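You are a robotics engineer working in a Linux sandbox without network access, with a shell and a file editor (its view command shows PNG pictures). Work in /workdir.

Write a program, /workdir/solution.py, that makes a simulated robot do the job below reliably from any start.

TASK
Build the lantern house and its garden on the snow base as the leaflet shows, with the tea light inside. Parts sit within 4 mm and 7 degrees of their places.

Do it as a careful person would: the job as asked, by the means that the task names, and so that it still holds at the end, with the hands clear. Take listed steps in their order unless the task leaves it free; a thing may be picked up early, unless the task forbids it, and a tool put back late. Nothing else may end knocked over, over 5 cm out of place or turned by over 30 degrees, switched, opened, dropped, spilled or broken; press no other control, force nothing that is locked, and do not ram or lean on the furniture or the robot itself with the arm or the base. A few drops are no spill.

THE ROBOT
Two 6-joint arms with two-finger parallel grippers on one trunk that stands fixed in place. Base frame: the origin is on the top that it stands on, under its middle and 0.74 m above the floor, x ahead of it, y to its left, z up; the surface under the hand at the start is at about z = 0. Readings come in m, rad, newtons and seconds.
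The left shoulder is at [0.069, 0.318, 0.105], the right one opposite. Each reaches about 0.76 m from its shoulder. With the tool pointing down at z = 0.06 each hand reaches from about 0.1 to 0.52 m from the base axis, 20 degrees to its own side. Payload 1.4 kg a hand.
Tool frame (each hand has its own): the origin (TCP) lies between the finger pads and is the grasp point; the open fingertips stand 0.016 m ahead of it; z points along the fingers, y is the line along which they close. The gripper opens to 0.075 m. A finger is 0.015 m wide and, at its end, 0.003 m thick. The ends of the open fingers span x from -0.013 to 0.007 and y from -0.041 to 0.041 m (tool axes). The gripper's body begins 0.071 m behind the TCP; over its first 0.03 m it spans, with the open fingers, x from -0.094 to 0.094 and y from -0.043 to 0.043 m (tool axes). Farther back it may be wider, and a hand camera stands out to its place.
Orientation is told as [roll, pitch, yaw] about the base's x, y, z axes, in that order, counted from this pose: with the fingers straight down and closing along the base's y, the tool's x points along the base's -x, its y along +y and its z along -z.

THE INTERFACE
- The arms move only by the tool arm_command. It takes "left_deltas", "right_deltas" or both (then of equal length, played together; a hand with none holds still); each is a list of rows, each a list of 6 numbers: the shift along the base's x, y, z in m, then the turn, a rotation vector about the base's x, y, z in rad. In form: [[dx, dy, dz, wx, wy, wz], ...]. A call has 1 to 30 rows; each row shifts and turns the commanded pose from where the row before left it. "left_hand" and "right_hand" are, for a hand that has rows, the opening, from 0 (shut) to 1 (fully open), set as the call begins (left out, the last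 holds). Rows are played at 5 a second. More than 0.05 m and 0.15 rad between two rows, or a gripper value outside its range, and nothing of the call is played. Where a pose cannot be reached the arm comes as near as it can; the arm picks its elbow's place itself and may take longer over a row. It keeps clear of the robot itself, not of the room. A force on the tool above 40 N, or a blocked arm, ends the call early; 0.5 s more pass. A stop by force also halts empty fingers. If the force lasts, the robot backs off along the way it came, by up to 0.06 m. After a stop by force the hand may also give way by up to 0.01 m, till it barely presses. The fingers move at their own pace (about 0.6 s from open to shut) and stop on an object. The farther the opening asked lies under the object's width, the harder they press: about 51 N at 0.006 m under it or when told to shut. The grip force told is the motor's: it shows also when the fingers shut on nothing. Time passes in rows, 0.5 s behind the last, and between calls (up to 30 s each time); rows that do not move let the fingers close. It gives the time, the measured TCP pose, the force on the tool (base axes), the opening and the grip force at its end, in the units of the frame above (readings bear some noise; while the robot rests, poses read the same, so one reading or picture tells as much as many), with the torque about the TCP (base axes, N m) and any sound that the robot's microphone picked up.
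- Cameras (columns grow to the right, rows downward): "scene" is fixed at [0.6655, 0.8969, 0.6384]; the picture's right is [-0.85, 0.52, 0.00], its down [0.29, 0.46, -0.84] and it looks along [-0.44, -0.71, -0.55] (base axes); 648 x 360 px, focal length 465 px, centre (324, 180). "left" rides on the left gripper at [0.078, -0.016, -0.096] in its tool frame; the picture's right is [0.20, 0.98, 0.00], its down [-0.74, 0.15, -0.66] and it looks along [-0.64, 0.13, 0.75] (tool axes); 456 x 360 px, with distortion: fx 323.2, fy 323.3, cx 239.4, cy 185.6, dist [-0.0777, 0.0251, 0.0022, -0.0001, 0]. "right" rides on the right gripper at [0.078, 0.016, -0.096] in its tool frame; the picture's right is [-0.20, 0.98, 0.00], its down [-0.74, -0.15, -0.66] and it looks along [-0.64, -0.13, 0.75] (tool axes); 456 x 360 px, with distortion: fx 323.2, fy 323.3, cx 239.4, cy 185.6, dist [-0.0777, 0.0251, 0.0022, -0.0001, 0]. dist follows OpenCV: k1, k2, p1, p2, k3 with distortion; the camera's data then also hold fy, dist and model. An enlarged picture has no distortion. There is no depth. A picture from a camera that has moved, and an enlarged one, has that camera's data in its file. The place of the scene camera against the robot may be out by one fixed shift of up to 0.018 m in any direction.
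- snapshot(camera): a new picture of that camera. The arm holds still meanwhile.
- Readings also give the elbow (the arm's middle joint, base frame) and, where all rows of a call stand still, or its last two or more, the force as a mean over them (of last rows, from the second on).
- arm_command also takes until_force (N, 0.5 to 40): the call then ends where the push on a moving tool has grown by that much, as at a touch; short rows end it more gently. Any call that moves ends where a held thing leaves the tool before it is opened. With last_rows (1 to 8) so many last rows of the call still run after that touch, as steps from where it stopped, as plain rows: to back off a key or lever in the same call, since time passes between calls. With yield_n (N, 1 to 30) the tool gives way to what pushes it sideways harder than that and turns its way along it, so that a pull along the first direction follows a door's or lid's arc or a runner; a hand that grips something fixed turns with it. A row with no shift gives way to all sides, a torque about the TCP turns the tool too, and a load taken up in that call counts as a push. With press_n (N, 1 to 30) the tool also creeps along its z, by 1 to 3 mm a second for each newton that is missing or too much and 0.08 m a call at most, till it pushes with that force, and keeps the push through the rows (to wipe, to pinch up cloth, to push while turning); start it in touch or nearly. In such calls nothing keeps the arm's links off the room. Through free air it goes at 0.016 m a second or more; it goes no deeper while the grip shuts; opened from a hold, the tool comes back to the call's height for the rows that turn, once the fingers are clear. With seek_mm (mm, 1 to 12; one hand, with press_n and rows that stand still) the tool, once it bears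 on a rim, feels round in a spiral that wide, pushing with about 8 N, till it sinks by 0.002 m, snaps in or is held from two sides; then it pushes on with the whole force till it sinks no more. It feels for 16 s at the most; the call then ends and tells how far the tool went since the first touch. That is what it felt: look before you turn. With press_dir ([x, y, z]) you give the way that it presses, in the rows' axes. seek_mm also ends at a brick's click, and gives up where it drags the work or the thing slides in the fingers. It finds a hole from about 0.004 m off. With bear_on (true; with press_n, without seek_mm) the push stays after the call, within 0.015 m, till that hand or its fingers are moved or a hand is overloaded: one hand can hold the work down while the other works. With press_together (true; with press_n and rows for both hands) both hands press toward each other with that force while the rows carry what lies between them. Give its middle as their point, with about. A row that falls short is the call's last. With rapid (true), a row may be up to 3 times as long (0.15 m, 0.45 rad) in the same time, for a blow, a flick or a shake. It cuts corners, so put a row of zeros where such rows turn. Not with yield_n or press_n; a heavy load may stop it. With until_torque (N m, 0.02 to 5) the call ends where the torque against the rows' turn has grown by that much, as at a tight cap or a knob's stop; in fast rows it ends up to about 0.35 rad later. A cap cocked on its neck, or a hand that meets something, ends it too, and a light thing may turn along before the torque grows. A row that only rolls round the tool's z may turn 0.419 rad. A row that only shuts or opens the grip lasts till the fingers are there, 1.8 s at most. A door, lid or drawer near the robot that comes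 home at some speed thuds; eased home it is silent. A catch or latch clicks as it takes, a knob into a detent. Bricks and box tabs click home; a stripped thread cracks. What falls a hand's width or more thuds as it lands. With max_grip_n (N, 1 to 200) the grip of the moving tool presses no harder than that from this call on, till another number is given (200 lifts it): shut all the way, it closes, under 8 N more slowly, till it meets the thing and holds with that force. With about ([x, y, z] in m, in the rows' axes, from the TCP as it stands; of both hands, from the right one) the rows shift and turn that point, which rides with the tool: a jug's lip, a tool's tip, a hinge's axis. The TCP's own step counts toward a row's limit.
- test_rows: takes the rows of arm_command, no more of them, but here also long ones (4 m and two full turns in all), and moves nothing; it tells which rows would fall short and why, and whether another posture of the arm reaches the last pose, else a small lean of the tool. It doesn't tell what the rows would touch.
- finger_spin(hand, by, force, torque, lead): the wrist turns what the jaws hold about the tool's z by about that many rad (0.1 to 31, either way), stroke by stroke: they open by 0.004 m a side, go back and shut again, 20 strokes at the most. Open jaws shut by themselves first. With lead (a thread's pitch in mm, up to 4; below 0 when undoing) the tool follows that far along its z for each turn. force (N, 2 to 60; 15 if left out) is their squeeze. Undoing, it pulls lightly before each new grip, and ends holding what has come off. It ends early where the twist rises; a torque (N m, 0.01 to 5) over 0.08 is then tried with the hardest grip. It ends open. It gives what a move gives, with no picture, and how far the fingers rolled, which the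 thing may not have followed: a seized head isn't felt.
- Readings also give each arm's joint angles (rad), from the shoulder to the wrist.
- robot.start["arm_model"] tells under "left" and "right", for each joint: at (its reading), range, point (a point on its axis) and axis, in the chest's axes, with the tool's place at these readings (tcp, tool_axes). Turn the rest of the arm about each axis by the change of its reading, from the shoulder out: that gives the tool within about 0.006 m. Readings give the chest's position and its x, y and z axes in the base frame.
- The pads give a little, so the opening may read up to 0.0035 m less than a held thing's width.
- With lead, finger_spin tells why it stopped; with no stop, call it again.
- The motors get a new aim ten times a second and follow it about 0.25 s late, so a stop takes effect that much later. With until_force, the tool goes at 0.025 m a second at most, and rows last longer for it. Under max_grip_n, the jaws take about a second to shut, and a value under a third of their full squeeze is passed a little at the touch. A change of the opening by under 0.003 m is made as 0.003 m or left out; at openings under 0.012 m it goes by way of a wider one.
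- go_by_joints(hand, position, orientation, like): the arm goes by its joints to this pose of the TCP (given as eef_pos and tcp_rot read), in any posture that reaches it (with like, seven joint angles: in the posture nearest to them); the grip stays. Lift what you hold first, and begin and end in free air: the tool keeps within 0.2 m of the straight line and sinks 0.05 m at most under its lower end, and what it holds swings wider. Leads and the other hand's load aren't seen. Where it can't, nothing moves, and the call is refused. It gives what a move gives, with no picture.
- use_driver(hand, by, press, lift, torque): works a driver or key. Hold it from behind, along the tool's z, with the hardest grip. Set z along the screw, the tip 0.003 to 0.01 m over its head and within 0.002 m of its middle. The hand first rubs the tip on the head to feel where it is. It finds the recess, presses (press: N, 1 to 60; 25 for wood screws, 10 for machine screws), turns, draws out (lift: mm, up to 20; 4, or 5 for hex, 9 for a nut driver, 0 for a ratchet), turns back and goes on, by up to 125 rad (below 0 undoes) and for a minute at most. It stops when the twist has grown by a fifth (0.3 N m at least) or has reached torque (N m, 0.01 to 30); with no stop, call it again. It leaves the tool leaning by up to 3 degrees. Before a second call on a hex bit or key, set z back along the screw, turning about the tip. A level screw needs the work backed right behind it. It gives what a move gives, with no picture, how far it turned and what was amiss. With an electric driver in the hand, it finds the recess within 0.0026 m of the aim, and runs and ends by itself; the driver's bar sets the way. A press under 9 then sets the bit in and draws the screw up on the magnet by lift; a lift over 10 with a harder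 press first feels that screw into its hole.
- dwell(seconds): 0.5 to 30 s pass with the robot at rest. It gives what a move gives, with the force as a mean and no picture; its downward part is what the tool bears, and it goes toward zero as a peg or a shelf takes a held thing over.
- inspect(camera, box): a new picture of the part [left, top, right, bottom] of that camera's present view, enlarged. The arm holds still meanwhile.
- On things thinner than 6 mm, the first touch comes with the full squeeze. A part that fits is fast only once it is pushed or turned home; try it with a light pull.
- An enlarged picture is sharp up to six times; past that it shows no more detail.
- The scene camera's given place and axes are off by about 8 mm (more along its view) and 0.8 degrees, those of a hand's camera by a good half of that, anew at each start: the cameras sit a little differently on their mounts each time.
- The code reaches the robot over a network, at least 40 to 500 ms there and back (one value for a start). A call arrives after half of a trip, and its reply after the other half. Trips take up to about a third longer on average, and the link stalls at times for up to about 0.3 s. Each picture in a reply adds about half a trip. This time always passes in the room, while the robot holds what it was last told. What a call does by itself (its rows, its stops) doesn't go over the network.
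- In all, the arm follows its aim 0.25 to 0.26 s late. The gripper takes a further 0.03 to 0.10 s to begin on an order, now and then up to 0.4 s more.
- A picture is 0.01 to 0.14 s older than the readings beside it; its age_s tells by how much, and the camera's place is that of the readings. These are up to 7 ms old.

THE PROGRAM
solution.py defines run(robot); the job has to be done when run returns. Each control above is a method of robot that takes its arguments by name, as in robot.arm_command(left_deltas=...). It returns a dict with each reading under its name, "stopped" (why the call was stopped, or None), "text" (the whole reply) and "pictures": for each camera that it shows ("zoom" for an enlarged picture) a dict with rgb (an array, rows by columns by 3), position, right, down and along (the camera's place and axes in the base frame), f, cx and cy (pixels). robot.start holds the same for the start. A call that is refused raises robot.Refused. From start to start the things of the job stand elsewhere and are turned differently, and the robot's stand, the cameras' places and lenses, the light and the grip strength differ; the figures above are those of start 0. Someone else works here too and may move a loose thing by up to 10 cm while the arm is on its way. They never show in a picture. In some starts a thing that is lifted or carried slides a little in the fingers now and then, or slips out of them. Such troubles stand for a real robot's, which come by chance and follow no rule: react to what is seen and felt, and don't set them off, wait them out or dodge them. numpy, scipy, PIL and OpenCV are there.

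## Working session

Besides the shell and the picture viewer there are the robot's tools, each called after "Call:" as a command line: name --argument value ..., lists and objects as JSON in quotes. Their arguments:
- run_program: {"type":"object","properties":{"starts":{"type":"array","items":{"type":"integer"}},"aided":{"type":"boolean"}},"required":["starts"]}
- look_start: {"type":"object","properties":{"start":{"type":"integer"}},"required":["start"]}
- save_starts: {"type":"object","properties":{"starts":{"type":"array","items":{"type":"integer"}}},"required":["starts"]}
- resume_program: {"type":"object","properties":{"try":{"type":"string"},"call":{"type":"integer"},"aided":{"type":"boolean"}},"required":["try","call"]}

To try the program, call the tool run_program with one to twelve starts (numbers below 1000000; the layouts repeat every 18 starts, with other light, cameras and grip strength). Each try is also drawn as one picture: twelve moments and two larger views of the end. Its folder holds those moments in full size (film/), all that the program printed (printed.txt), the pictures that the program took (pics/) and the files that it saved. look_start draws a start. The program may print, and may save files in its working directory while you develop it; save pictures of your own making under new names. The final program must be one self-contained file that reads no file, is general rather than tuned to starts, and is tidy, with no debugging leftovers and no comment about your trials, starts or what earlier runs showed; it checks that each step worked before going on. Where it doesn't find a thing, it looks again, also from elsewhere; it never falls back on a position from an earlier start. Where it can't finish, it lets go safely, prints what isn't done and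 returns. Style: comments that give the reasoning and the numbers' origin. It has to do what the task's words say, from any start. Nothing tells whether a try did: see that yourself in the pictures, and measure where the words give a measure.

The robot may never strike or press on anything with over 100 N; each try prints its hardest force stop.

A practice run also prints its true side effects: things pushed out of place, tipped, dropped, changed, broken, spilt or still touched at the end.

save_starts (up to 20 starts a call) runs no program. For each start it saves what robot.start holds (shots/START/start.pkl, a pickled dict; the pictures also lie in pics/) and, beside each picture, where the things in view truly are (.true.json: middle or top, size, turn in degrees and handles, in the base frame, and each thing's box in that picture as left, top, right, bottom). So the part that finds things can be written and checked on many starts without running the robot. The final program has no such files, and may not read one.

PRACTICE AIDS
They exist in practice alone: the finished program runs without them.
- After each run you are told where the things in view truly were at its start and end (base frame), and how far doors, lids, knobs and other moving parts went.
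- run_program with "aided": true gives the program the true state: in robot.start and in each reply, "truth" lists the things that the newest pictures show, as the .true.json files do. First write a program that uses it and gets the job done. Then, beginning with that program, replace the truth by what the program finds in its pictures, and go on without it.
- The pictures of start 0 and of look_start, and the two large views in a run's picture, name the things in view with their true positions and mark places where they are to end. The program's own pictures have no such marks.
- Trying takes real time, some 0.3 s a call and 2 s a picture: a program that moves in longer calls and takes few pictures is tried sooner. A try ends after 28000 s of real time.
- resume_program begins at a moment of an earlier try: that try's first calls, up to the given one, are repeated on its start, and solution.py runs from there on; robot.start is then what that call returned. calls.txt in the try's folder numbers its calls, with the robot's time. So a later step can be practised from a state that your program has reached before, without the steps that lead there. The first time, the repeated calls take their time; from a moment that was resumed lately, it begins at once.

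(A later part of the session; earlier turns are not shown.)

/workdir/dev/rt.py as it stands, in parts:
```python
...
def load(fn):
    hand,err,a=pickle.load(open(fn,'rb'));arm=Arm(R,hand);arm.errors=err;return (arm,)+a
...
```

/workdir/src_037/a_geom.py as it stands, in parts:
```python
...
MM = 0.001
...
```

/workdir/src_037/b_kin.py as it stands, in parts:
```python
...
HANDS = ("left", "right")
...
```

```bash
cd /workdir; cat src/f_arm.py src/g_plan.py
```

```text
# ---------------------------------------------------------------- an arm as it truly stands
# The motors read each joint a few degrees off, shoulder and elbow sag with reach, and the camera sits a little off
# its mount. These fourteen errors are fitted to pictures of the fingers and of the base.

USUAL_ERRORS = np.r_[np.zeros(6), 0.04, 0.03, np.zeros(6)]
ERROR_SPREAD = np.r_[[2.2 * DEG] * 6, 0.015, 0.015, [4 * MM] * 3, [0.4 * DEG] * 3]
PLAY = np.r_[[0.6 * MM] * 3, [0.15 * DEG] * 3]           # what such a fit leaves unexplained at the camera


def camera_pose(data):
    return pose(rot(rotvec(np.stack([data["right"], data["down"], data["along"]], 1))), data["position"])


def joint_errors(errors, q):
    """True joint angles less their readings."""
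    elbow, wrist = (x[..., None] for x in hand_reach(q))
    return errors[:6] + (elbow + wrist) * errors[6] * np.eye(6)[1] + wrist * errors[7] * np.eye(6)[2]


class Sighting:
    """Where a camera saw the base from joint readings q or, without q, its own fingers."""

    def __init__(self, arm, picture, fit, q=None):
        self.arm, self.q, self.seen = arm, q, inv(picture.pose) @ fit.pose
        play = np.diag(PLAY ** 2) * (0.01 if q is None else 1)
        spread = np.linalg.inv(fit.information + np.diag(ERROR_SPREAD[8:] ** -2) / 100) + play
        self.weight = np.linalg.inv(np.linalg.cholesky(spread))

    def miss(self, errors, base):
        mount = self.arm.nominal_mount @ stepped(np.eye(4), errors[8:])
        tool = base if self.q is None else forward(self.arm.hand, self.q + joint_errors(errors, self.q))
        return self.weight @ step_between(np.eye(4), inv(tool @ mount) @ base @ inv(self.seen))


def calibrate(arms, sightings, base):
    """Fit the arms' errors to the sightings. Gives the pose of the base, which lies flat on the table."""
    def misses(x):
        errors = {arm: USUAL_ERRORS + ERROR_SPREAD * e for arm, e in zip(arms, x[3:].reshape(len(arms), -1))}
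        T = standing(x[0] / 100, x[1] / 100, 0, x[2] / 30)
        each = [s.miss(errors[s.arm], T) for s in sightings]
        return np.concatenate([x[3:]] + [miss / (1 + miss @ miss / 40) ** 0.25 for miss in each])

    first = np.r_[100 * base[:2, 3], 30 * yaw_of(base), *[(arm.errors - USUAL_ERRORS) / ERROR_SPREAD for arm in arms]]
    x = least_squares(misses, first, xtol=1e-4, ftol=1e-4).x
    for arm, e in zip(arms, x[3:].reshape(len(arms), -1)):
        arm.errors = USUAL_ERRORS + ERROR_SPREAD * e
    return standing(x[0] / 100, x[1] / 100, 0, x[2] / 30)


def rocking(poses, point, angles):
    """The tool pose(s), rocked about one point of the tool by these angles (mrad) in ever other directions.

    Friction holds each joint up to 6 mrad short of its command. Rocking keeps all of them moving, and as it dies away
    it leaves them about in the middle of that band."""
    phases = 2.4 * np.arange(len(angles))
    turns = np.array(angles)[:, None] / 1000 * np.stack([np.cos(phases), np.sin(phases), 0.6 * np.cos(1.3 * phases)], 1)
    return stepped(poses @ pose(p=point), np.c_[0 * turns, turns]) @ pose(p=-point)


class Trouble(Exception):
    """A step did not work out."""


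class Arm:
    """One arm. Poses and joint angles are the true ones, as far as they are known, unless they are called readings."""

    def __init__(self, robot, hand):
        self.robot, self.hand = robot, hand
        self.errors, self.doubt = USUAL_ERRORS, 0.025     # doubt: how far the hand may be from where it is thought
        self.load, self.load_width, self.slipped = None, 0, False
        self.trail = []                                   # recent postures: the way into a tight spot is also a way out
        self.refused = []                                 # postures that the robot found too near its own body
        self.read(robot.start)
        self.command, self.trim = self.reading, np.zeros(6)
        self.lens = Lens(robot.start["pictures"][hand])
        self.nominal_mount = inv(self.reading) @ camera_pose(robot.start["pictures"][hand])

    def read(self, reply):
        R = Rotation.from_euler("xyz", reply[self.hand + "_tcp_rot"]).as_matrix()
        self.reading = pose(R, reply[self.hand + "_eef_pos"]) @ FINGERS_DOWN
        self.gap, self.force = reply[self.hand + "_finger_gap"], np.array(reply[self.hand + "_wrist_force"])

    def joints_at(self, reading):
        q = inverse(self.hand, reading)[0]
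        return q + joint_errors(self.errors, q)

    def readings_of(self, q):
        return q - joint_errors(self.errors, q - joint_errors(self.errors, q))

    @property
    def q(self):
        return self.joints_at(self.reading)

    @property
    def pose(self):
        return forward(self.hand, self.q)

    @property
    def mount(self):
        return self.nominal_mount @ stepped(np.eye(4), self.errors[8:])

    def reach(self, T):
        """Joint angles for tool poses, and how far they stay from their ends, be it truly or as read."""
        q, room = inverse(self.hand, T)
        return q, np.minimum(room, joint_room(self.readings_of(q)))

    def send(self, commands, **options):
        """Play the commanded poses, which are readings. The robot takes rows to four decimals, so each row makes up for
        the rounding of the one before."""
        rows, passed = [], []
        for goal in commands:
            for command in line(self.command, goal, 0.045, 0.14):
                rows.append(step_between(self.command, command).round(4).tolist())
                self.command = stepped(self.command, rows[-1])
                passed.append(command)
        for first in range(0, len(rows), 30):
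            reply = self.robot.arm_command(**{self.hand + "_deltas": rows[first:first + 30]}, **options)
            self.read(reply)
            short = re.search(r"out of reach.*\(row (\d+): ([^;)]*)", reply["text"])
            if short and "body" in short[2]:
                self.refused.append(self.joints_at(passed[first + int(short[1]) - 1]))
            if reply["stopped"] or "out of reach" in reply["text"]:
                self.command, self.slipped = self.reading, "left the tool" in reply["text"]
                raise Trouble(f"the {self.hand} arm stopped: {reply['stopped'] or 'a pose was out of reach'}")

    def play(self, path, rest=1):
        """Go through the joint angles, one row for each, and stand still for `rest` rows."""
        self.trim, self.trail = np.zeros(6), [*self.trail, *path[::3]][-20:]
        self.send(forward(self.hand, self.readings_of(np.array([*path] + [path[-1]] * rest))))

    def aim(self, T):
        """The reading(s) at which the tool has pose(s) T."""
        return forward(self.hand, self.readings_of(inverse(self.hand, T)[0]))

    def follow(self, poses, stride=0.008):
        """Move the tool straight to the first of the poses, and on through the others, one row for each."""
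        commands = stepped(self.aim(np.array(poses)), self.trim)
        self.send([*line(self.command, commands[0], stride, 5 * stride), *commands[1:]])

    def settle(self, T, point, within):
        """Ask again, allowing for what is missing, till this point of the tool is where it should be. Gives the miss.

        The hand sags by 3 mm at most; with twice that, something is in its way."""
        for _ in range(4):
            self.follow(rocking(T, point, (18, 15, 12, 9, 6, 3, 0, 0)))
            miss = norm(apply(T, point[None]) - apply(self.pose, point[None]))[0]
            if not within < miss < 6 * MM:
                break
            self.trim += 0.7 * step_between(self.reading, self.aim(T))
        return miss

    def downward(self, point):
        """How the command has to move, for each metre that it sinks, so that this point of the tool pushes straight down.

        The three big joints are equally stiff springs (80 N m a radian), and they give more readily one way than another."""
        levers = (apply(forward(self.hand, self.q + 1e-4 * np.eye(6)[:3]), point[None]) - apply(self.pose, point[None]))[:, 0]
        give = levers[:, 2] @ levers
        return -give / give[2]

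    def set_gap(self, gap, rows=2, **options):
        self.send([self.command] * rows, **{self.hand + "_hand": float(np.clip(gap / FULL_GAP, 0, 1))}, **options)

    def blind(self, gap, lens):
        """The pixels that the gripper covers."""
        return lens.cover([apply(inv(self.mount), lump) for lump in gripper_lumps(gap)], round(lens.focal[0] / 160))

    def look(self, middle=None, radius=None):
        """A picture. If what lies within a radius about a place would fill less than half of it, that part enlarged."""
        size, half = self.lens.size, np.inf
        if radius:
            seen = apply(inv(self.pose @ self.mount), middle[None])[0]
            half = max(self.lens.focal[1] * radius / seen[2], size[1] / 12)
        if half < size[1] / 3:
            centre = np.clip(self.lens.pixels(seen), half, size - half)
            box = np.r_[centre - half, centre + half].astype(int).tolist()
            shot = Shot(self, self.robot.inspect(camera=self.hand, box=box)["pictures"]["zoom"])
        else:
            shot = Shot(self, self.robot.snapshot(camera=self.hand)["pictures"][self.hand])
        self.reading = shot.reading
        return shot

    def cargo(self):
        return self.load and (self.load.body, self.load.on_host)

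    def holds(self, width):
        """The pads give by up to 3.5 mm."""
        return max(width - 5 * MM, 0.7 * MM) < self.gap < width + 3 * MM

    def balls(self, q, gap, load=None):
        """Centres and radii of the balls of the links, then the gripper, then a load: (body, pose in the tool)."""
        in_tool = tool_balls(self.hand, gap)
        if load:
            skin = load[0].skin[::len(load[0].skin) // 250 + 1, 0]
            in_tool = np.vstack([in_tool, np.insert(apply(load[1], skin), 3, 0, 1)])
        groups = LINK_BALLS + (in_tool,)
        centres = [apply(T, balls[:, :3]) for T, balls in zip(link_frames(self.hand, q), groups)]
        return np.concatenate(centres, -2), np.concatenate([balls[:, 3] for balls in groups])

    def lumps(self):
        centres, radii = self.balls(self.q, self.gap)
        cube = np.stack(combinations(*[[-0.8, 0.8]] * 3), 1)
        return list(centres[:LINK_COUNT, None] + radii[:LINK_COUNT, None, None] * cube)

    def as_obstacles(self, margin, q=None):
        centres, radii = self.balls(self.q if q is None else q, self.gap)
        return [(Balls(centres[k], radii[k]), np.eye(4), margin) for k in (slice(LINK_COUNT), slice(LINK_COUNT, None))]


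class Shot(Picture):
    """A picture from a hand's camera."""

    def __init__(self, arm, data):
        super().__init__(data, None)
        self.arm, self.gap = arm, arm.gap
        self.reading = camera_pose(data) @ inv(arm.nominal_mount)
        self.locate()

    def locate(self):
        self.q = self.arm.joints_at(self.reading)
        self.pose = forward(self.arm.hand, self.q) @ self.arm.mount
        self.blind = self.arm.blind(self.gap, self.lens)

    def sight_fingers(self):
        """The camera may sit up to 9 mm off, which is more than a finger's thickness, so the fit starts from many places."""
        fingers, tool = finger_lines(self.gap), forward(self.arm.hand, self.q)
        self.blind = 0 * self.blind
        starts = self.pose @ shift(*combinations(*[np.linspace(-7, 7, 5) * MM] * 2)) @ inv(self.pose) @ tool
        fits = [Fit(fingers, tool, [self], ERROR_SPREAD[8:], self.pose, (10, 8, 5, 3, 3), start=T) for T in starts]
        fit = max(fits, key=lambda fit: fit.count)
        return [Sighting(self.arm, self, fit)] if fit.support > 0.4 else []


# ---------------------------------------------------------------- keeping clear

CEILING = 0.125                                          # no loose thing is taller, so a hand above it is safe from moved ones
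TRAVEL_GAP = 0.02
JOINT_LEVER = np.array([0.35, 0.4, 0.3, 0.2, 0.18, 0.1])  # about how far the hand moves with a radian of each joint
# The foot, shoulder and upper arm are as big as test_rows shows the robot to take them.
FOOT = Body(block(70, 204, 57), rod(43, 0, 105))
SHOULDER_RADIUS, UPPER_ARM_RADIUS = 0.047, 0.038
MAST = Body(rod(50, 0, 90), rod(42, 0, 700, at=spot(0, 0, 60) @ turn(1, -0.29)))
WALL = Body(block(2400, 400, 1200))
STAND = Body(block(420, 190, 50))
# The cameras cannot look behind the robot, where walls and shelves may stand; the arms stay out of there.
UNSEEN = [(WALL, spot(-430, 0, 0, 90), 0)] + [(WALL, spot(x, s * y, 0), 0) for s in (1, -1) for x, y in ((-1250, 630), (0, 960))]


def foot_pose(hand):
    return pose(p=arm_foot(hand) * LEVEL)


def own_gaps(arm, q, centres, radii):
    """The least gap between the hand's balls and the arm's own foot, shoulder and upper arm."""
    hand, radii = centres[:, LINK_COUNT - 3:], radii[LINK_COUNT - 3:]
    upper = apply(inv(link_frames(arm.hand, q)[0]), hand)
    from_axis = upper - np.clip(upper[..., 2:], 0, UPPER_ARM) * EZ
    apart = np.minimum(norm(upper) - SHOULDER_RADIUS, norm(from_axis) - UPPER_ARM_RADIUS) - radii
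    return np.minimum(clearance(hand, radii, [(FOOT, foot_pose(arm.hand), 0)]), apart.min(1))


def gaps(arm, q, obstacles, gap, load=None):
    """For each posture, the gaps to each of the obstacles, the arm itself and the table, and its lowest height.

    The robot keeps clear of itself by its readings. Mostly it lets the hand go 2 mm nearer than these shapes say, but at
    the fingertips it may want up to 10 mm more; so the margin grows with each posture that it has refused."""
    centres, radii = arm.balls(q, gap, load)
    low = (centres[..., 2] - radii)[:, 2:].min(1)         # the first two balls belong to the shoulder
    own = own_gaps(arm, q, centres, radii)
    near = own < 0.035
    if near.any():
        readings = arm.readings_of(q[near])
        own[near] = np.minimum(own[near], own_gaps(arm, readings, *arm.balls(readings, gap)) + (2 - 4 * len(arm.refused[:3])) * MM)
    refused = [norm((q - each) * JOINT_LEVER) - 0.02 for each in arm.refused]
    return np.column_stack([clearances(centres, radii, obstacles), own, low + 5 * MM, *refused]), low


def dense(corners, spacing=0.006):
    """Postures close together on the straight lines between these."""
    lengths = np.r_[0, np.cumsum(norm(np.diff(corners, axis=0) * JOINT_LEVER))]
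    at = np.linspace(0, lengths[-1], int(lengths[-1] / spacing) + 2)
    return np.stack([np.interp(at, lengths, joint) for joint in np.transpose(corners)], 1)


def paced(hand, path, strides=0.04):
    """Rows along a dense path that move the hand by `strides` at most, and less at its start and end."""
    T = forward(hand, path)
    steps = step_between(T[:-1], T[1:])
    lengths = np.maximum(norm(steps[:, :3]), 0.3 * norm(steps[:, 3:])) + 1e-9
    gone = np.cumsum(lengths)
    strides = np.minimum(strides, 0.008 + 0.5 * np.minimum(gone, gone[-1] - gone))
    rows = np.r_[0, np.cumsum(lengths / strides)]
    at = np.linspace(0, rows[-1], int(rows[-1]) + 2)[1:]
    return np.stack([np.interp(at, rows, joint) for joint in path.T], 1)


def lifted(arm, q, count):
    """Postures above this one. The wrist cannot point straight down high up, so they also lean outward and draw in."""
    T = forward(arm.hand, q)
    out = unit((place_of(T) - arm_foot(arm.hand)) * LEVEL)
    rise, lean, draw = RANDOM.uniform([0.015, -0.3, -0.3], [0.2, 1, 1], (count, 3)).T
    lean, draw = (np.maximum(x, 0)[:, None] * rise[:, None] for x in (lean, draw))
    q, room = arm.reach(stepped(T, np.c_[rise[:, None] * EZ - draw * out, 5 * lean * np.cross(out, EZ)]))
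    return q[room > 0.03]


def route(arm, start, goal, obstacles, gap, load=None):
    """Rows of joint angles from start to goal, or None.

    Away from both ends they keep a wide gap and stay high; where that finds no way, a smaller `share` of both will do."""
    ends = np.array([start, goal])
    end_poses, (end_gaps, end_lows) = forward(arm.hand, ends), gaps(arm, ends, obstacles, gap, load)
    end_gaps = np.minimum(end_gaps, np.maximum(end_gaps.min(1, keepdims=True), 4 * MM))[:, None]
    least_room = min(0.03, joint_room(ends).min() - 0.01)

    def leeway(q):
        """The gap at each posture, or -1 where it is too small or the hand too low."""
        apart = step_between(end_poses[:, None], forward(arm.hand, q))
        turned_by = 0.05 * norm(apart[..., 3:])
        gain = 0.1 * share * (norm(apart[..., :3]) + turned_by)[..., None]
        needed = (np.minimum(end_gaps, share * end_gaps) - 2 * MM + gain).min(0)
        floor = (end_lows[:, None] - 0.012 + share * (1.2 * norm(apart[..., :2]) + turned_by)).min(0)
        have, low = gaps(arm, q, obstacles, gap, load)
        free = (have >= np.minimum(needed, TRAVEL_GAP)).all(1) & (low >= np.minimum(floor, CEILING)) & (joint_room(q) > least_room)
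        return np.where(free, np.maximum(have.min(1), 0), -1)

    for spread, share in ((0.1, 0.85), (0.3, 0.7), (0.2, 0.55), (0.6, 0.55), (0.3, 0.4), (0.2, 0.25)):
        above = np.vstack([ends, lifted(arm, start, 50), lifted(arm, goal, 50), *arm.trail])
        a, b = RANDOM.choice(above, (2, 100))
        nodes = np.vstack([above[2:], a + RANDOM.random((100, 1)) * (b - a) + RANDOM.normal(0, spread, (100, 6))])
        nodes = np.vstack([ends, nodes[leeway(nodes) >= 0]])
        lengths, checked = cdist(nodes * JOINT_LEVER, nodes * JOINT_LEVER) + 0.01, np.zeros((len(nodes),) * 2, bool)
        for _ in range(120):
            following = dijkstra(lengths, indices=1, return_predecessors=True)[1]
            chain = [0]
            while following[chain[-1]] >= 0:
                chain.append(following[chain[-1]])
            if chain[-1] != 1:
                break
            for i, j in zip(chain, chain[1:]):
                blocked = [] if checked[i, j] else leeway(dense(nodes[[i, j]], 0.012)) < 0
                if any(blocked):
                    lengths[i, j] = lengths[j, i] = np.inf
                    near = i if blocked.argmax() <= blocked[::-1].argmax() else j
                    lengths[near, ~checked[near]] *= 1.25     # other ways from beside an obstacle are likely to meet it too
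                    lengths[:, near] = lengths[near]
                    break
                checked[i, j] = checked[j, i] = True
            else:
                path = dense(nodes[chain])
                return paced(arm.hand, path, np.clip(1.2 * leeway(path)[1:], 0.01, 0.04))


# ---------------------------------------------------------------- where to look from

def views(arm, points, obstacles, distances):
    """Free postures above the ceiling that look at some of the points, and which points each of them shows."""
    count = 60000
    azimuth, roll, tilt, distance, up, aside = RANDOM.uniform([0, 0, 0.1, distances[0], 0, -0.2],
                                                              [2 * np.pi, 2 * np.pi, 1.15, distances[1], 0.35, 0.2], (count, 6)).T
    cameras = (pose(p=RANDOM.choice(points, count)) @ turn(2, azimuth) @ turn(1, np.pi - tilt) @ turn(2, roll)
               @ shift(z=-distance) @ turn(0, -up) @ turn(1, aside))
    q, room = arm.reach(cameras @ inv(arm.mount))
    q, cameras = q[room > 0.1][:800], cameras[room > 0.1][:800]
    have, low = gaps(arm, q, obstacles, arm.gap, arm.cargo())
    free = (have.min(1) > TRAVEL_GAP) & (low > CEILING + arm.doubt)
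    q, seen = q[free], apply(inv(cameras[free]), points)
    margin = cv2.dilate(np.pad(arm.blind(arm.gap, arm.lens)[1:-1, 1:-1], 1, constant_values=1), np.ones((21, 21), np.uint8))
    return q, (sample(margin, arm.lens.pixels(seen), outside=1) < 0.01) & (norm(seen) < 1.5 * distances[1])


def viewpoints(arm, points, distances, obstacles, screens):
    """Such postures, which points each shows past the screens, and the lines from the points to the cameras."""
    q, shown = (x[:200] for x in views(arm, points, obstacles, distances))
    eyes = place_of(forward(arm.hand, q) @ arm.mount)
    covered = hidden(np.repeat(eyes, len(points), 0), np.tile(points, (len(eyes), 1)), [*screens, (MAST, np.eye(4), 0)])
    return q, shown & ~covered.reshape(shown.shape), eyes - points.mean(0)
```

```bash
cd /workdir; sed -n 245,263p src/j_job.py; cat dev/common.py dev/e7.py; ls runs | tail -5; ls runs/038*; cat dev/lg.py; cat dev/mk.py
```

```text
        return seats

    def holds_on(self, thing):
        return {arm: Holds(arm, thing, self.obstacles(arm, [thing], alone=True)) for arm in self.arms}

    def ways_home(self, thing, holds, taking):
        """Given what it costs the arms to take each hold: rows of the prices in all, the arm, and the seat that it goes to.

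        Where it is dear to go straight home, the thing may be left on a spare seat, from which either arm can take it anew."""
        ways = [(prices + holds[arm].leaving(thing.home), arm, thing.home) for arm, prices in taking.items()]
        if min(prices.min() for prices, _, _ in ways) > 2 * RELAY:
            for seat in (seat for seat in self.spare_seats(thing) if tilt_of(seat.pose) < 1):
                onward = RELAY + min((each.leaving(seat) + each.leaving(thing.home)).min() for each in holds.values())
                ways += [(prices + holds[arm].leaving(seat) + onward, arm, seat) for arm, prices in taking.items()]
        return ways

    def plan(self, thing, arms):
        """The cheapest arm and hold (tool pose in the thing, width) with which to take the thing. Sets its target.



import pickle, time, traceback
np.set_printoptions(precision=4,suppress=True,linewidth=170,legacy='1.25')
NAMES={'snow base':'base','battery tea light':'tea light','red door gable':'red gable','white back gable':'white gable','picket fence':'fence','grey roof':'roof','orange chimney':'chimney','tall fir tree':'tall tree','small fir tree':'small tree','wooden snowman':'snowman','star post':'star','black top hat':'hat','garden block':'garden block','wall block':'rack','lantern house leaflet':'leaflet','side wall':'wall'}
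def pack(s): return (s.rgb.astype(np.uint8),s.lens.focal,s.lens.centre,s.lens.distortion,s.pose,s.blind.astype(np.uint8),s.arm.hand,s.q,s.gap,s.reading,getattr(s,'fits',[]))
class Spy:
    def __init__(s,robot): s.r=robot;s.start=robot.start;s.Refused=robot.Refused;s.truth={};s.n=0;s.log=[];s.seen={};s.done={};s.current=None;s.damaged=None;s.note(robot.start)
    def note(s,r):
        for x in r.get('truth',[]):
            k=NAMES.get(x['name'],x['name'])
            s.truth[k]=[y for y in r['truth'] if y['name']==x['name']]
        sc=s.__dict__.get('sc')
        if sc is None: return
        for x in r.get('truth',[]):
            k=NAMES.get(x['name'],x['name']);c=np.array(x['centre']);held=[a.load.name for a in sc.arms if a.load]
            if k=='wall':
                if not s.done.get('right wall'): continue
                k=min(('left wall','right wall'),key=lambda n:norm(place_of(sc.things[n].home.pose)-c))
            if k in held or k not in sc.things or (k==s.current and k not in s.seen): s.seen.pop(k,None);continue
            if k in s.seen and (norm(c-s.seen[k][0])>0.0025 or abs(x['tilt']-s.seen[k][1])>3):
                print('  WATCH',s.n+1,k,s.seen[k],'->',c,x['tilt'],x['yaw'])
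                if s.done.get(k) and norm(c-s.done[k])>0.008: s.damaged=k
                s.seen[k]=(c,x['tilt'])
            s.seen.setdefault(k,(c,x['tilt']))
    def compare(s,se):
        try:
            th,sc=se.thing,se.job;b=s.truth['base'][0];B=standing(*b['centre'][:2],0,b['yaw']*DEG);G=B@inv(sc.base.pose)
            g=apply(G@th.pose,(th.body.middle*[0,0,1])[None])[0];S=(G@se.seat.pose)[:3,:3]
            x=min(s.truth['wall' if 'wall' in th.name else th.name],key=lambda x:norm(x['centre']-g))
            print('   = foot',(se.foot()/MM).round(1),'true-est',((x['centre']-g)@S/MM).round(),'tilt',x['tilt'],round(tilt_of(th.pose)/DEG,1))
        except KeyError: pass
    def brief(s): return [l for l in s.last['text'].splitlines() if not l.startswith(('left','right','time','chest'))]
    def judge(s,sc,thing):
        try:
            b=s.truth['base'][0];B=standing(*b['centre'][:2],0,b['yaw']*DEG);G=B@inv(sc.base.pose)@thing.home.pose
            g=apply(G,(thing.body.middle*[0,0,1])[None])[0]
            x=min(s.truth['wall' if 'wall' in thing.name else thing.name],key=lambda x:norm(x['centre']-g))
            s.done[thing.name]=list(x['centre']);s.seen[thing.name]=(np.array(x['centre']),x['tilt'])
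            print('  TRUE',((x['centre']-g)@B[:3,:3]/MM).round(),'foot',x['foot_top_z'][0],'tilt',x['tilt'],'yaw',round(wrap(x['yaw']*DEG-yaw_of(G))/DEG),'base',b['centre'][:2],b['yaw'])
        except KeyError: pass
    def __getattr__(s,k):
        def f(**kw):
            r=getattr(s.r,k)(**kw);s.note(r);s.last=r;s.n+=1
            s.log.append((k,kw,{a:b for a,b in r.items() if a!='pictures'}))
            if k=='arm_command' and 'seek_mm' not in kw and (r['stopped'] or 'reach' in r['text']):print('  !',s.n,r['stopped'],[l[:200] for l in r['text'].splitlines() if 'reach' in l])
            if s.damaged and not globals().get('GO_ON'): raise RuntimeError('damaged '+s.damaged)
            if s.n-s.__dict__.get('since',s.n)>150: raise RuntimeError('too long')
            return r
        return f
import base64,zlib
def state_of(sc):
    name=lambda h:None if h is None else getattr(h,'name',None) or h.hand
    arms=[{k:(v.__dict__ if k=='lens' else name(v) if k=='load' else v) for k,v in a.__dict__.items() if k!='robot'} for a in sc.arms]
    things={k:(name(t.host),t.on_host) for k,t in sc.things.items()};targets={k:([t.home]+t.spares).index(t.target) for k,t in sc.things.items() if t.target in [t.home]+t.spares[:4] and t.target and t.target.host}
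    return copy.deepcopy(dict(undone=[t.name for t in sc.undone],arms=arms,things=things,targets=targets,parking=[sc.parking[a] for a in sc.arms],n=sc.robot.n,truth=sc.robot.truth,extra={k:v for k,v in sc.__dict__.items() if k in('notes',)}))
def restore(cls,robot,d):
    sc=cls.__new__(cls);sc.robot=robot;sc.things=kit();sc.base,sc.leaflet=sc.things['base'],sc.things['leaflet'];sc.shots,sc.sightings,sc.arms=[],[],[]
    for x in d['arms']:
        a=Arm.__new__(Arm);a.__dict__.update(x);a.robot=robot;a.lens=Lens.__new__(Lens);a.lens.__dict__.update(x['lens']);a.load=x['load'] and sc.things[x['load']];a.load_width=x.get('load_width',0.005);a.refused=x.get('refused',[]);a.slipped=False;a.trail=x.get('trail',[]);sc.arms.append(a)
    by={**sc.things,**{a.hand:a for a in sc.arms},None:None}
    for k,(h,T) in d['things'].items(): sc.things[k].host,sc.things[k].on_host=by[h],T
    for k,t in sc.things.items(): t.target=([t.home]+t.spares)[d.get('targets',{}).get(k,0)]
    sc.parking=dict(zip(sc.arms,d['parking']));robot.n=d['n'];robot.truth=d['truth'];sc.__dict__.update(d['extra'])
    sc.parts=[t for t in sc.things.values() if t.grips];sc.undone=[sc.things[k] for k in d['undone']] if 'undone' in d else [t for t in sc.parts if not t.at_home]
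    return sc
MARKS={}
def mark(sc,label):
    key=label
    while key in MARKS: key+='+'
    MARKS[key]=state_of(sc);sc.robot.current=label if label in sc.things else sc.robot.current;print('# mark',label,sc.robot.n,round(time.process_time()))
    if label in sc.things or label=='end': sc.robot.since=sc.robot.n
def unblob(b): return pickle.loads(zlib.decompress(base64.b64decode(b)))
ALL=[]
_look=Scene.look
def _keep(sc,*a):
    ALL.append(_look(sc,*a))
    for k,x in enumerate(ALL):
        if type(x) is not tuple and x not in sc.shots: ALL[k]=pack(x)
    return ALL[-1]
Scene.look=_keep
def harness(robot,body):
    robot=Spy(robot);t=time.process_time()
    if 'BLOB' in globals(): sc=restore(Job,robot,unblob(BLOB))
    else: sc=Job(robot);sc.robot=robot
    n0=robot.n;robot.sc=sc
    try: body(sc)
    except Trouble as e: print('TROUBLE',e)
    except Exception: print(traceback.format_exc()[-700:])
    print('cpu',round(time.process_time()-t),'calls',robot.n,'pics',len(ALL),'MB',__import__('resource').getrusage(0).ru_maxrss//1024)
    pickle.dump(([s if type(s) is tuple else pack(s) for s in ALL],[('none',{},{})]*n0+robot.log,{k:t.pose for k,t in sc.things.items() if t.found},[(a.errors,a.nominal_mount) for a in sc.arms]),open('out.pkl','wb'))
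    pickle.dump(MARKS,open('marks.pkl','wb'))
def body(sc):
    if 'BLOB' in globals():
        for t in sc.parts:
            if t not in sc.undone: print(t.name,end='');sc.robot.judge(sc,t)
    sc.build();sc.retire();print('BUILT')
def run(robot): harness(robot,body)
038_start54
038_start58
038_start60
038_start65
038_start70
runs/038_start45:
calls.txt
film
film.png
marks.pkl
out.pkl
pics
printed.txt
solution.py

runs/038_start54:
calls.txt
film
film.png
marks.pkl
out.pkl
pics
printed.txt
solution.py

runs/038_start58:
calls.txt
film
film.png
marks.pkl
out.pkl
pics
printed.txt
solution.py

runs/038_start60:
calls.txt
film
film.png
marks.pkl
out.pkl
pics
printed.txt
solution.py

runs/038_start65:
calls.txt
film
film.png
marks.pkl
out.pkl
pics
printed.txt
solution.py

runs/038_start70:
calls.txt
film
film.png
marks.pkl
out.pkl
pics
printed.txt
solution.py
from lib import *
d=sys.argv[1];a,b=int(sys.argv[2]),int(sys.argv[3])
shots,log,P,E=pickle.load(open(f'/workdir/runs/{d}/out.pkl','rb'))
for i,(k,kw,r) in enumerate(log[a-1:b],a):
    if k!='arm_command': print(i,k);continue
    h=[x for x in HANDS if x+'_deltas' in kw][0];D=np.array(kw[h+'_deltas'])
    print(i,h[0],len(D),(D[:,:3].sum(0)/MM).round(1),{x:y for x,y in kw.items() if 'deltas' not in x},'->',(np.array(r[h+'_eef_pos'])/MM).round(1),r[h+'_wrist_force'],round(r[h+'_finger_gap']/MM,1))
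# restore a Job from a mark, with a robot that only follows commands
from lib import *
exec(open('/workdir/dev/common.py').read())
class Dummy:
    n=0;truth={}
def at_mark(run,label):
    d=pickle.load(open(f'/workdir/runs/{run}/marks.pkl','rb'))[label]
    return restore(Job,Dummy(),d)
```

```bash
cd /workdir; grep -n "mark" runs/038_start54/printed.txt | tail -8; awk '/# mark chimney/{f=1} f' runs/038_start54/printed.txt | cut -c1-170 | head -90
```

```text
127:# mark red gable 144 160
141:# mark over red gable 160 167
166:# mark white gable 175 173
180:# mark over white gable 189 179
206:# mark roof 204 191
219:# mark over roof 218 199
243:# mark chimney 232 206
299:# mark over chimney 284 233
# mark chimney 232 206
  plan left 4.2 0 35 
   track l chimney  0.79 70 [ 0.2 -4.3 -0.2] [-0.3 -0.1 -0. ]
  plan left 2.7 0 -20 
   track l chimney  0.86 88 [ 2.4 -3.2  1.7] [-0.1  0.1 -0. ]
  ! 239 None ["left hand out of reach, approached as far as the arm can: row 3 (row 3: the arm would meet the robot's body; short by 0.003 m and 0.0 rad)"]
the left arm stopped: a pose was out of reach; trying again
  plan left 3.2 0 -15 
   track l chimney  0.8 76 [ 0.7  1.1 -0.6] [-0.3  0.1 -0. ]
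  plan left 4.0 0 -15 
   track l chimney  0.81 79 [ 0.1 -1.3  0.3] [-0.1  0.1 -0. ]
  ! 248 None ["left hand out of reach, approached as far as the arm can: row 3 (row 3: the arm would meet the robot's body; short by 0.005 m and 0.0 rad)"]
the left arm stopped: a pose was out of reach; trying again
  plan left 4.4 0 35 
   track l chimney  0.81 74 [-0.1  1.8 -0.9] [-0.3 -0.1  0. ]
  plan left 5.1 0 35 
   track l chimney  0.73 48 [-1.8  0.5 -0.6] [-0.  -0.1  0. ]
  WATCH 263 chimney (array([0.033, 0.16 , 0.021]), 0) -> [0.033 0.159 0.021] 4 -120.0
  grip [-0.   1.9 -0.9 -0.4 -0.   0.2] gap 19.1 20.8
  watch 200 1.0 0.85 0.28 [ 0.07  0.93 -0.36] 0.25
   track l base  0.92 393 [-3.6 -3.9 -0.3] [ 0.6 -0.6 -0.3]
   track r base  0.92 193 [1.6 2.5 3.6] [-0.   0.8 -0.3]
   track l roof  0.96 186 [-0.5 -0.4 -0.2] [-0.5  0.7 -0.2]
   track r roof  0.92 195 [0.3 0.2 0.3] [ 0.5 -0.6  0.2]
   track r chimney  0.62 56 [1.1 1.9 3.7] [ 1.9 -0.4  0. ]
   track l chimney  0.5 14 [0.4 0.1 0.1] [-0.1  0.  -0. ]
   fused [ 0.6  1.3  3.8  1.2  0.1 -0. ] [ 0.5  0.6 -0.1  0.7 -0.5  0.1] 1.5
   = foot [-1.   0.6 29.1] true-est [ 3. -0. -0.] tilt 7 3.6
   track l base  0.97 409 [0.1 0.8 0.6] [ 0.  -0.1  0.2]
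   track r base  0.93 211 [-0.5 -0.8  0.7] [ 0.4 -0.4  0.2]
   track l roof  0.97 194 [-0.1 -0.   0.1] [-0.1  0.1 -0. ]
   track r roof  0.93 212 [ 0.4  0.3 -0.2] [ 0.2 -0.2  0. ]
   track r chimney  0.62 55 [1.1 1.3 0.3] [ 1.2 -1.   0. ]
   track l chimney  0.68 19 [ 0.   0.4 -0.4] [-0.1  0.   0. ]
   fused [ 0.4  0.5  0.6  0.6 -0.4  0. ] [ 0.7  0.8 -0.3  0.6 -0.5  0. ] 0.6
   = foot [ 5.8  1.5 22.2] true-est [ 3.  0. -1.] tilt 6 3.3
the chimney has slid in the fingers; trying again
  watch 160 0.77 0.44 0.44 [-0.19  0.65 -0.73] 0.44
   track l base  0.89 86 [ 0.4 -0.4 -1.4] [-0.1  0.   0.2]
   track r base  0.8 131 [ 1.1 -0.8 -0.1] [ 0.1  0.  -0.3]
   track r chimney  0.62 43 [-1.   0.6  0.1] [ 1.8  1.8 -0. ]
   track l chimney  0.64 18 [-0.4  0.3 -0.3] [-0.1 -0.   0. ]
   fused [-0.8  0.1  0.3  0.7  1.2 -0.1] [-0.2  0.6 -0.3  1.1  0.5  0.1] 0.9
   = foot [-0.6  9.2 29. ] true-est [-0.  1. -0.] tilt 1 1.3
   track l base  0.89 85 [ 0.3 -0.  -0.1] [-0.  0.  0.]
   track r base  0.82 135 [-0.   0.1  0.2] [ 0. -0. -0.]
   track r chimney  0.6 42 [-0.2  0.7 -0.3] [1.6 0.9 0. ]
   track l chimney  0.55 16 [-0.   0.3  0.1] [-0.1 -0.   0. ]
   fused [-0.   0.1  0.   0.7  0.6 -0. ] [-0.2  0.6 -0.3  0.9  0.3  0. ] 0.6
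   = foot [-3.   9.7 26.6] true-est [-0.  1.  0.] tilt 1 1.7
   track l base  0.93 81 [-1.3  1.   0.2] [-0.   0.1 -0.1]
   track r base  0.9 132 [0.  0.1 0.3] [ 0. -0.  0.]
   track r chimney  0.77 41 [-0.4  0.7  0.1] [1.1 0.4 0. ]
   track l chimney  0.73 22 [-0.   0.2  0.3] [-0.1 -0.  -0. ]
   fused [-0.4  0.   0.8  0.7  0.4  0.1] [-0.3  0.6 -0.4  0.4  0.1 -0. ] 0.6
   = foot [-3.6  9.4 25.8] true-est [ 0.  1. -0.] tilt 2 1.8
# mark over chimney 284 233
   track l base  0.9 79 [ 0.5 -0.4 -0.2] [-0.   0.1 -0. ]
   track r base  0.92 124 [0.  0.1 0.3] [ 0. -0.  0.]
   track r chimney  0.78 40 [-0.3  0.5 -0.3] [0.6 0.3 0. ]
   track l chimney  0.74 23 [ 0.1 -0.1  0.7] [ 0. -0. -0.]
   fused [-0.2  0.   0.3  0.3  0.2  0. ] [-0.1  0.1 -0.1  0.3  0.1 -0. ] 0.4
   = foot [-1.1  8.3 11.1] true-est [-0.  0. -0.] tilt 2 1.9
   dab [ 0. -0.  0.] [2.6 8.4 1.8] [ 1.  -1.2  0.3]
   track l base  0.9 78 [-0.3 -0.7 -0.1] [-0.   0.  -0.1]
   track r base  0.92 123 [-0.   0.2  0.4] [ 0. -0.  0.]
   track r chimney  0.8 40 [-0.3  0.4 -0.2] [0.4 0.1 0. ]
   track l chimney  0.74 23 [-0.1 -0.   0.4] [-0.  0. -0.]
   fused [-0.2 -0.   0.4  0.2  0.1  0. ] [-0.1  0.3 -0.2  0.3  0.  -0. ] 0.3
   = foot [-0.9  7.9  9.8] true-est [-0.  1. -0.] tilt 2 2.0
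   dab [-0.6  0.6  1.5] [0.5 7.7 4. ] [-0.4  0.5 -0.9]
   track l base  0.92 80 [ 0.  -0.3  0.1] [-0.   0.  -0.1]
   track r base  0.92 124 [-1.8  1.3  1.7] [ 0.2  0.1 -0.1]
   track r chimney  0.77 41 [-0.1  0.5 -0.3] [ 0.4  0.3 -0. ]
   track l chimney  0.68 21 [-0.  -0.   0.4] [-0.  -0.2 -0. ]
   fused [ 0.   0.1 -0.   0.1  0.2 -0. ] [-0.1  0.4 -0.2  0.2  0.1  0. ] 0.2
   = foot [-2.3  8.1 11.4] true-est [-0.  0. -1.] tilt 2 2.0
   dab [-3.5  1.6  2.9] [-2.3  8.7  4.7] [0.  0.5 0.2]
   track l base  0.93 80 [-0.1  0.3  0.1] [0. 0. 0.]
   track r base  0.86 123 [-0.1  0.1  0.2] [0.  0.1 0. ]
   track r chimney  0.77 41 [-0.2  0.5 -0.3] [0.3 0.1 0. ]
   track l chimney  0.65 20 [-0.1 -0.1  0.4] [ 0.  -0.2 -0. ]
   fused [-0.   0.1 -0.   0.1  0.   0. ] [-0.1  0.4 -0.3  0.1  0.   0. ] 0.1
   = foot [-5.4  9.4 15.1] true-est [ 0.  1. -0.] tilt 3 2.2
   dab [-2.5  1.4  3.7] [-1.3  8.1  5.2] [-0.5 -0.3 -1.1]
   track l base  0.94 81 [ 0.  -0.9 -0.2] [ 0.  -0.  -0.1]
   track r base  0.82 120 [-0.   0.1  0.2] [0. 0. 0.]
   track r chimney  0.79 41 [-0.2  0.5 -0.3] [0.2 0.  0. ]
   track l chimney  0.71 22 [-0.2 -0.1  0.5] [ 0.  -0.1 -0. ]
   fused [-0.   0.1  0.4  0.2 -0.   0. ] [-0.1  0.3 -0.2  0.1  0.  -0. ] 0.1
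```

```bash
cd /workdir/dev; cat > x25.py <<'E'
from lib import *
d=sys.argv[1];a,b=int(sys.argv[2]),int(sys.argv[3])
shots,log,P,E=pickle.load(open(f'/workdir/runs/{d}/out.pkl','rb'))
cmd={}
for i,(k,kw,r) in enumerate(log,1):
    if k!='arm_command':
        continue
    h=[x for x in HANDS if x+'_deltas' in kw][0];D=np.array(kw[h+'_deltas'])
    if a<=i<=b: print(i,h[0],len(D),(D[:,:3].sum(0)/MM).round(1),'->',(np.array(r[h+'_eef_pos'])/MM).round(1),r[h+'_tcp_rot'],r[h+'_wrist_force'],r[h+'_joint angles'])
E
OMP_NUM_THREADS=1 python x25.py 038_start54 262 300; cat ../src/b_kin.py
```

```text
262 l 9 [ 0.8  0.7 -1.6] -> [ 47.4 162.6  53.3] [0.0, 0.647, -2.901] [0.7, 0.4, 0.2] [2.274, 0.131, 0.0, 2.29, 1.271, 1.932, -0.524]
263 l 6 [0. 0. 0.] -> [ 47.2 162.7  53.2] [0.0, 0.646, -2.901] [0.6, -0.2, 0.6] [2.276, 0.131, 0.0, 2.29, 1.271, 1.93, -0.522]
264 l 6 [-0.2  1.  27.1] -> [ 46.7 164.8  77.6] [0.021, 0.635, -2.88] [0.1, 0.0, -0.8] [2.283, 0.059, 0.0, 2.246, 1.372, 1.93, -0.504]
265 l 30 [118.1 -34.5 118.1] -> [163.9 129.7 200.5] [-0.217, -0.091, 0.038] [-0.7, 0.3, 0.2] [0.792, -0.335, 0.0, 1.806, 1.449, 1.491, 0.829]
266 l 23 [106.6 171.8  17.7] -> [271.7 301.4 218.3] [0.023, 0.641, 2.529] [-0.6, 0.7, 0.0] [-0.668, -0.574, 0.0, 2.098, 1.435, 0.955, 1.911]
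267 r 25 [ -92.5  422.9 -503.4] -> [199.2 171.3 220.1] [1.433, 0.256, -0.367] [0.4, -0.5, 0.7] [1.176, 0.054, 0.0, 2.286, -0.637, 1.508, 1.822]
270 l 4 [-4.2 -4.3 -4.1] -> [267.  297.5 211.5] [0.051, 0.642, 2.536] [0.5, -0.3, 0.5] [-0.675, -0.581, 0.0, 2.129, 1.443, 0.942, 1.892]
273 r 23 [  92.5 -422.9  503.4] -> [ 294.  -248.8  721.6] [3.082, -0.897, -2.855] [-1.0, -0.8, -3.1] [0.199, -0.227, 0.0, 0.723, 0.403, 1.562, 0.054]
274 l 30 [ 49.8 -21.3 -34.7] -> [315.8 276.  177.2] [0.609, -0.124, -1.072] [-0.7, 0.8, 0.0] [0.466, -0.374, 0.0, 2.051, 0.997, 1.995, -0.668]
275 l 16 [ 37.4 -21.7 -87.8] -> [354.  253.5  91.4] [0.019, 0.618, -2.192] [0.4, -0.3, -0.4] [0.616, 0.024, 0.0, 2.166, 0.923, 2.189, -1.59]
276 r 25 [ 133.   237.7 -519.6] -> [423.8 -12.1 205. ] [-0.871, 0.026, 2.644] [0.3, -0.9, 0.5] [0.649, 0.007, 0.0, 1.836, 0.469, 1.265, -1.873]
279 l 4 [ 0.4  0.  -1.9] -> [354.8 252.5  88.6] [0.044, 0.609, -2.172] [-0.7, 0.1, 0.6] [0.616, 0.021, 0.0, 2.176, 0.899, 2.18, -1.585]
282 l 8 [ 1.1 -0.4  2.3] -> [354.3 252.7  89.8] [0.068, 0.614, -1.902] [-1.7, -0.8, -0.2] [0.609, 0.178, 0.0, 2.002, 1.073, 2.18, -1.279]
285 l 4 [ -1.6   1.7 -14.5] -> [355.1 254.6  76.2] [0.077, 0.613, -1.892] [-0.5, -1.0, 1.0] [0.602, 0.194, 0.0, 2.04, 1.011, 2.18, -1.281]
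286 l 8 [0. 0. 0.] -> [353.7 254.8  75.4] [0.074, 0.609, -1.894] [0.0, -1.3, -0.5] [0.602, 0.194, 0.0, 2.046, 1.011, 2.175, -1.281]
289 l 16 [-3.3  1.9 -9.6] -> [350.8 257.3  65.5] [0.073, 0.606, -1.899] [1.0, -1.2, 0.3] [0.602, 0.19, 0.0, 2.089, 0.963, 2.173, -1.29]
290 l 3 [ 3.8 -2.6  9.6] -> [353.4 253.9  72.5] [0.073, 0.606, -1.899] [-0.2, 1.4, -0.8] [0.606, 0.192, 0.0, 2.058, 0.995, 2.173, -1.286]
291 l 8 [ 0. -0.  0.] -> [353.7 255.3  74.1] [0.073, 0.602, -1.895] [0.4, -0.1, -0.5] [0.599, 0.19, 0.0, 2.049, 1.004, 2.169, -1.286]
294 l 16 [-2.   1.2 -8.1] -> [352.5 255.7  67.6] [0.077, 0.6, -1.894] [-0.4, 0.5, -0.9] [0.6, 0.19, 0.0, 2.075, 0.97, 2.168, -1.288]
295 l 3 [ 1.9 -2.6  9.5] -> [354.7 253.4  75.3] [0.075, 0.6, -1.894] [-0.3, 0.0, 0.4] [0.602, 0.19, 0.0, 2.042, 1.007, 2.168, -1.285]
296 l 8 [0. 0. 0.] -> [354.9 253.5  75.7] [0.073, 0.602, -1.899] [0.6, 0.1, -0.2] [0.602, 0.19, 0.0, 2.042, 1.009, 2.169, -1.29]
299 l 17 [-0.7 -0.7 -7.9] -> [353.4 252.5  68.5] [0.082, 0.604, -1.893] [0.0, 0.5, 0.2] [0.609, 0.197, 0.0, 2.066, 0.976, 2.173, -1.281]
300 l 3 [ 1.7 -2.4  9.5] -> [354.8 251.5  76.7] [0.077, 0.605, -1.899] [0.3, -0.3, -0.4] [0.609, 0.194, 0.0, 2.037, 1.014, 2.173, -1.281]


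# ---------------------------------------------------------------- the arms
# Link lengths and joint ranges are those of robot.start["arm_model"], brought to the upright posture.

HANDS = ("left", "right")
SIDE = {"left": 1, "right": -1}
UPPER_ARM, FOREARM, WRIST_DROP = 0.264, (0.245, 0.06), 0.074
SHOULDER_OFFSET = 0.02
WRIST_TO_TCP = np.array([-0.044, 0.0, -0.1663])
JOINT_LOW = np.array([-2.583, -1.536, 0.035, -1.536, 0.035, -2.059])
JOINT_HIGH = np.array([3.019, 2.059, 3.054, 1.536, 3.107, 2.059])
FINGERS_DOWN = pose(np.diag([-1.0, 1.0, -1.0]))
FULL_GAP = 0.075


def arm_foot(hand):
    return np.array([0.06, 0.3 * SIDE[hand], 0.105])


def link_frames(hand, q):
    """Frames of upper arm, forearm, wrist link and tool for joint angles q (... x 6)."""
    s = -SIDE[hand]                                      # the left arm counts three joints the other way
    upper = pose(p=arm_foot(hand)) @ turn(2, s * q[..., 0]) @ shift(x=SHOULDER_OFFSET) @ turn(1, q[..., 1])
    fore = upper @ shift(z=UPPER_ARM) @ turn(1, q[..., 2] - np.pi / 2)
    wrist = fore @ shift(FOREARM[0], 0, FOREARM[1]) @ turn(1, q[..., 3] - np.pi / 2) @ shift(z=-WRIST_DROP)
    tool = (wrist @ turn(0, -s * (q[..., 4] - np.pi / 2)) @ turn(2, -s * q[..., 5])
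            @ pose(p=WRIST_TO_TCP) @ FINGERS_DOWN)
    return upper, fore, wrist, tool


def forward(hand, q):
    return link_frames(hand, q)[-1]


def inverse(hand, T):
    """Joint angles for tool pose(s) T, and how far (rad) they stay from the ends of their ranges."""
    s = -SIDE[hand]
    R = (T @ FINGERS_DOWN)[..., :3, :3]
    w = place_of(T) - R @ WRIST_TO_TCP - arm_foot(hand)
    swing = np.arctan2(w[..., 1], w[..., 0])
    M = turn(2, -swing)[..., :3, :3] @ R
    pitch = np.arctan2(M[..., 0, 2], M[..., 2, 2])
    side = -np.arcsin(np.clip(M[..., 1, 2], -1, 1))
    roll = np.arctan2(M[..., 1, 0], M[..., 1, 1])
    x = np.hypot(w[..., 0], w[..., 1]) - SHOULDER_OFFSET + WRIST_DROP * np.sin(pitch)
    z = w[..., 2] + WRIST_DROP * np.cos(pitch)
    fore = np.hypot(*FOREARM)
    cos_bend = (x * x + z * z - UPPER_ARM ** 2 - fore ** 2) / (2 * UPPER_ARM * fore)
    bend = np.arccos(np.clip(cos_bend, -1, 1))
    q2 = np.arctan2(x, z) - np.arctan2(fore * np.sin(bend), UPPER_ARM + fore * np.cos(bend))
    q3 = bend + np.arctan2(FOREARM[1], FOREARM[0])
    q = np.stack([s * swing, q2, q3, wrap(pitch - q2 - q3 + np.pi), np.pi / 2 - s * side, -s * roll], -1)
    return q, np.where(np.abs(cos_bend) < 1, joint_room(q), -1.0)


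def hand_reach(q):
    """How far out from the shoulder the elbow lies, and from the elbow the wrist's last joint."""
    pitch = q[..., 1] + q[..., 2]
    fore = FOREARM[0] * np.sin(pitch) - FOREARM[1] * np.cos(pitch) + WRIST_DROP * np.sin(pitch + q[..., 3])
    return UPPER_ARM * np.sin(q[..., 1]), fore


def joint_room(q):
    """Distance (rad) from the joints' ends. Singular postures count as ends: a nearly straight elbow, a wrist bent
    far aside and a wrist over the foot."""
    room = np.minimum(q - JOINT_LOW, JOINT_HIGH - q).min(-1)
    return np.min([room, q[..., 2] - 0.5, 1.1 - np.abs(q[..., 4] - np.pi / 2), 10 * (sum(hand_reach(q)) - 0.02)], 0)
```

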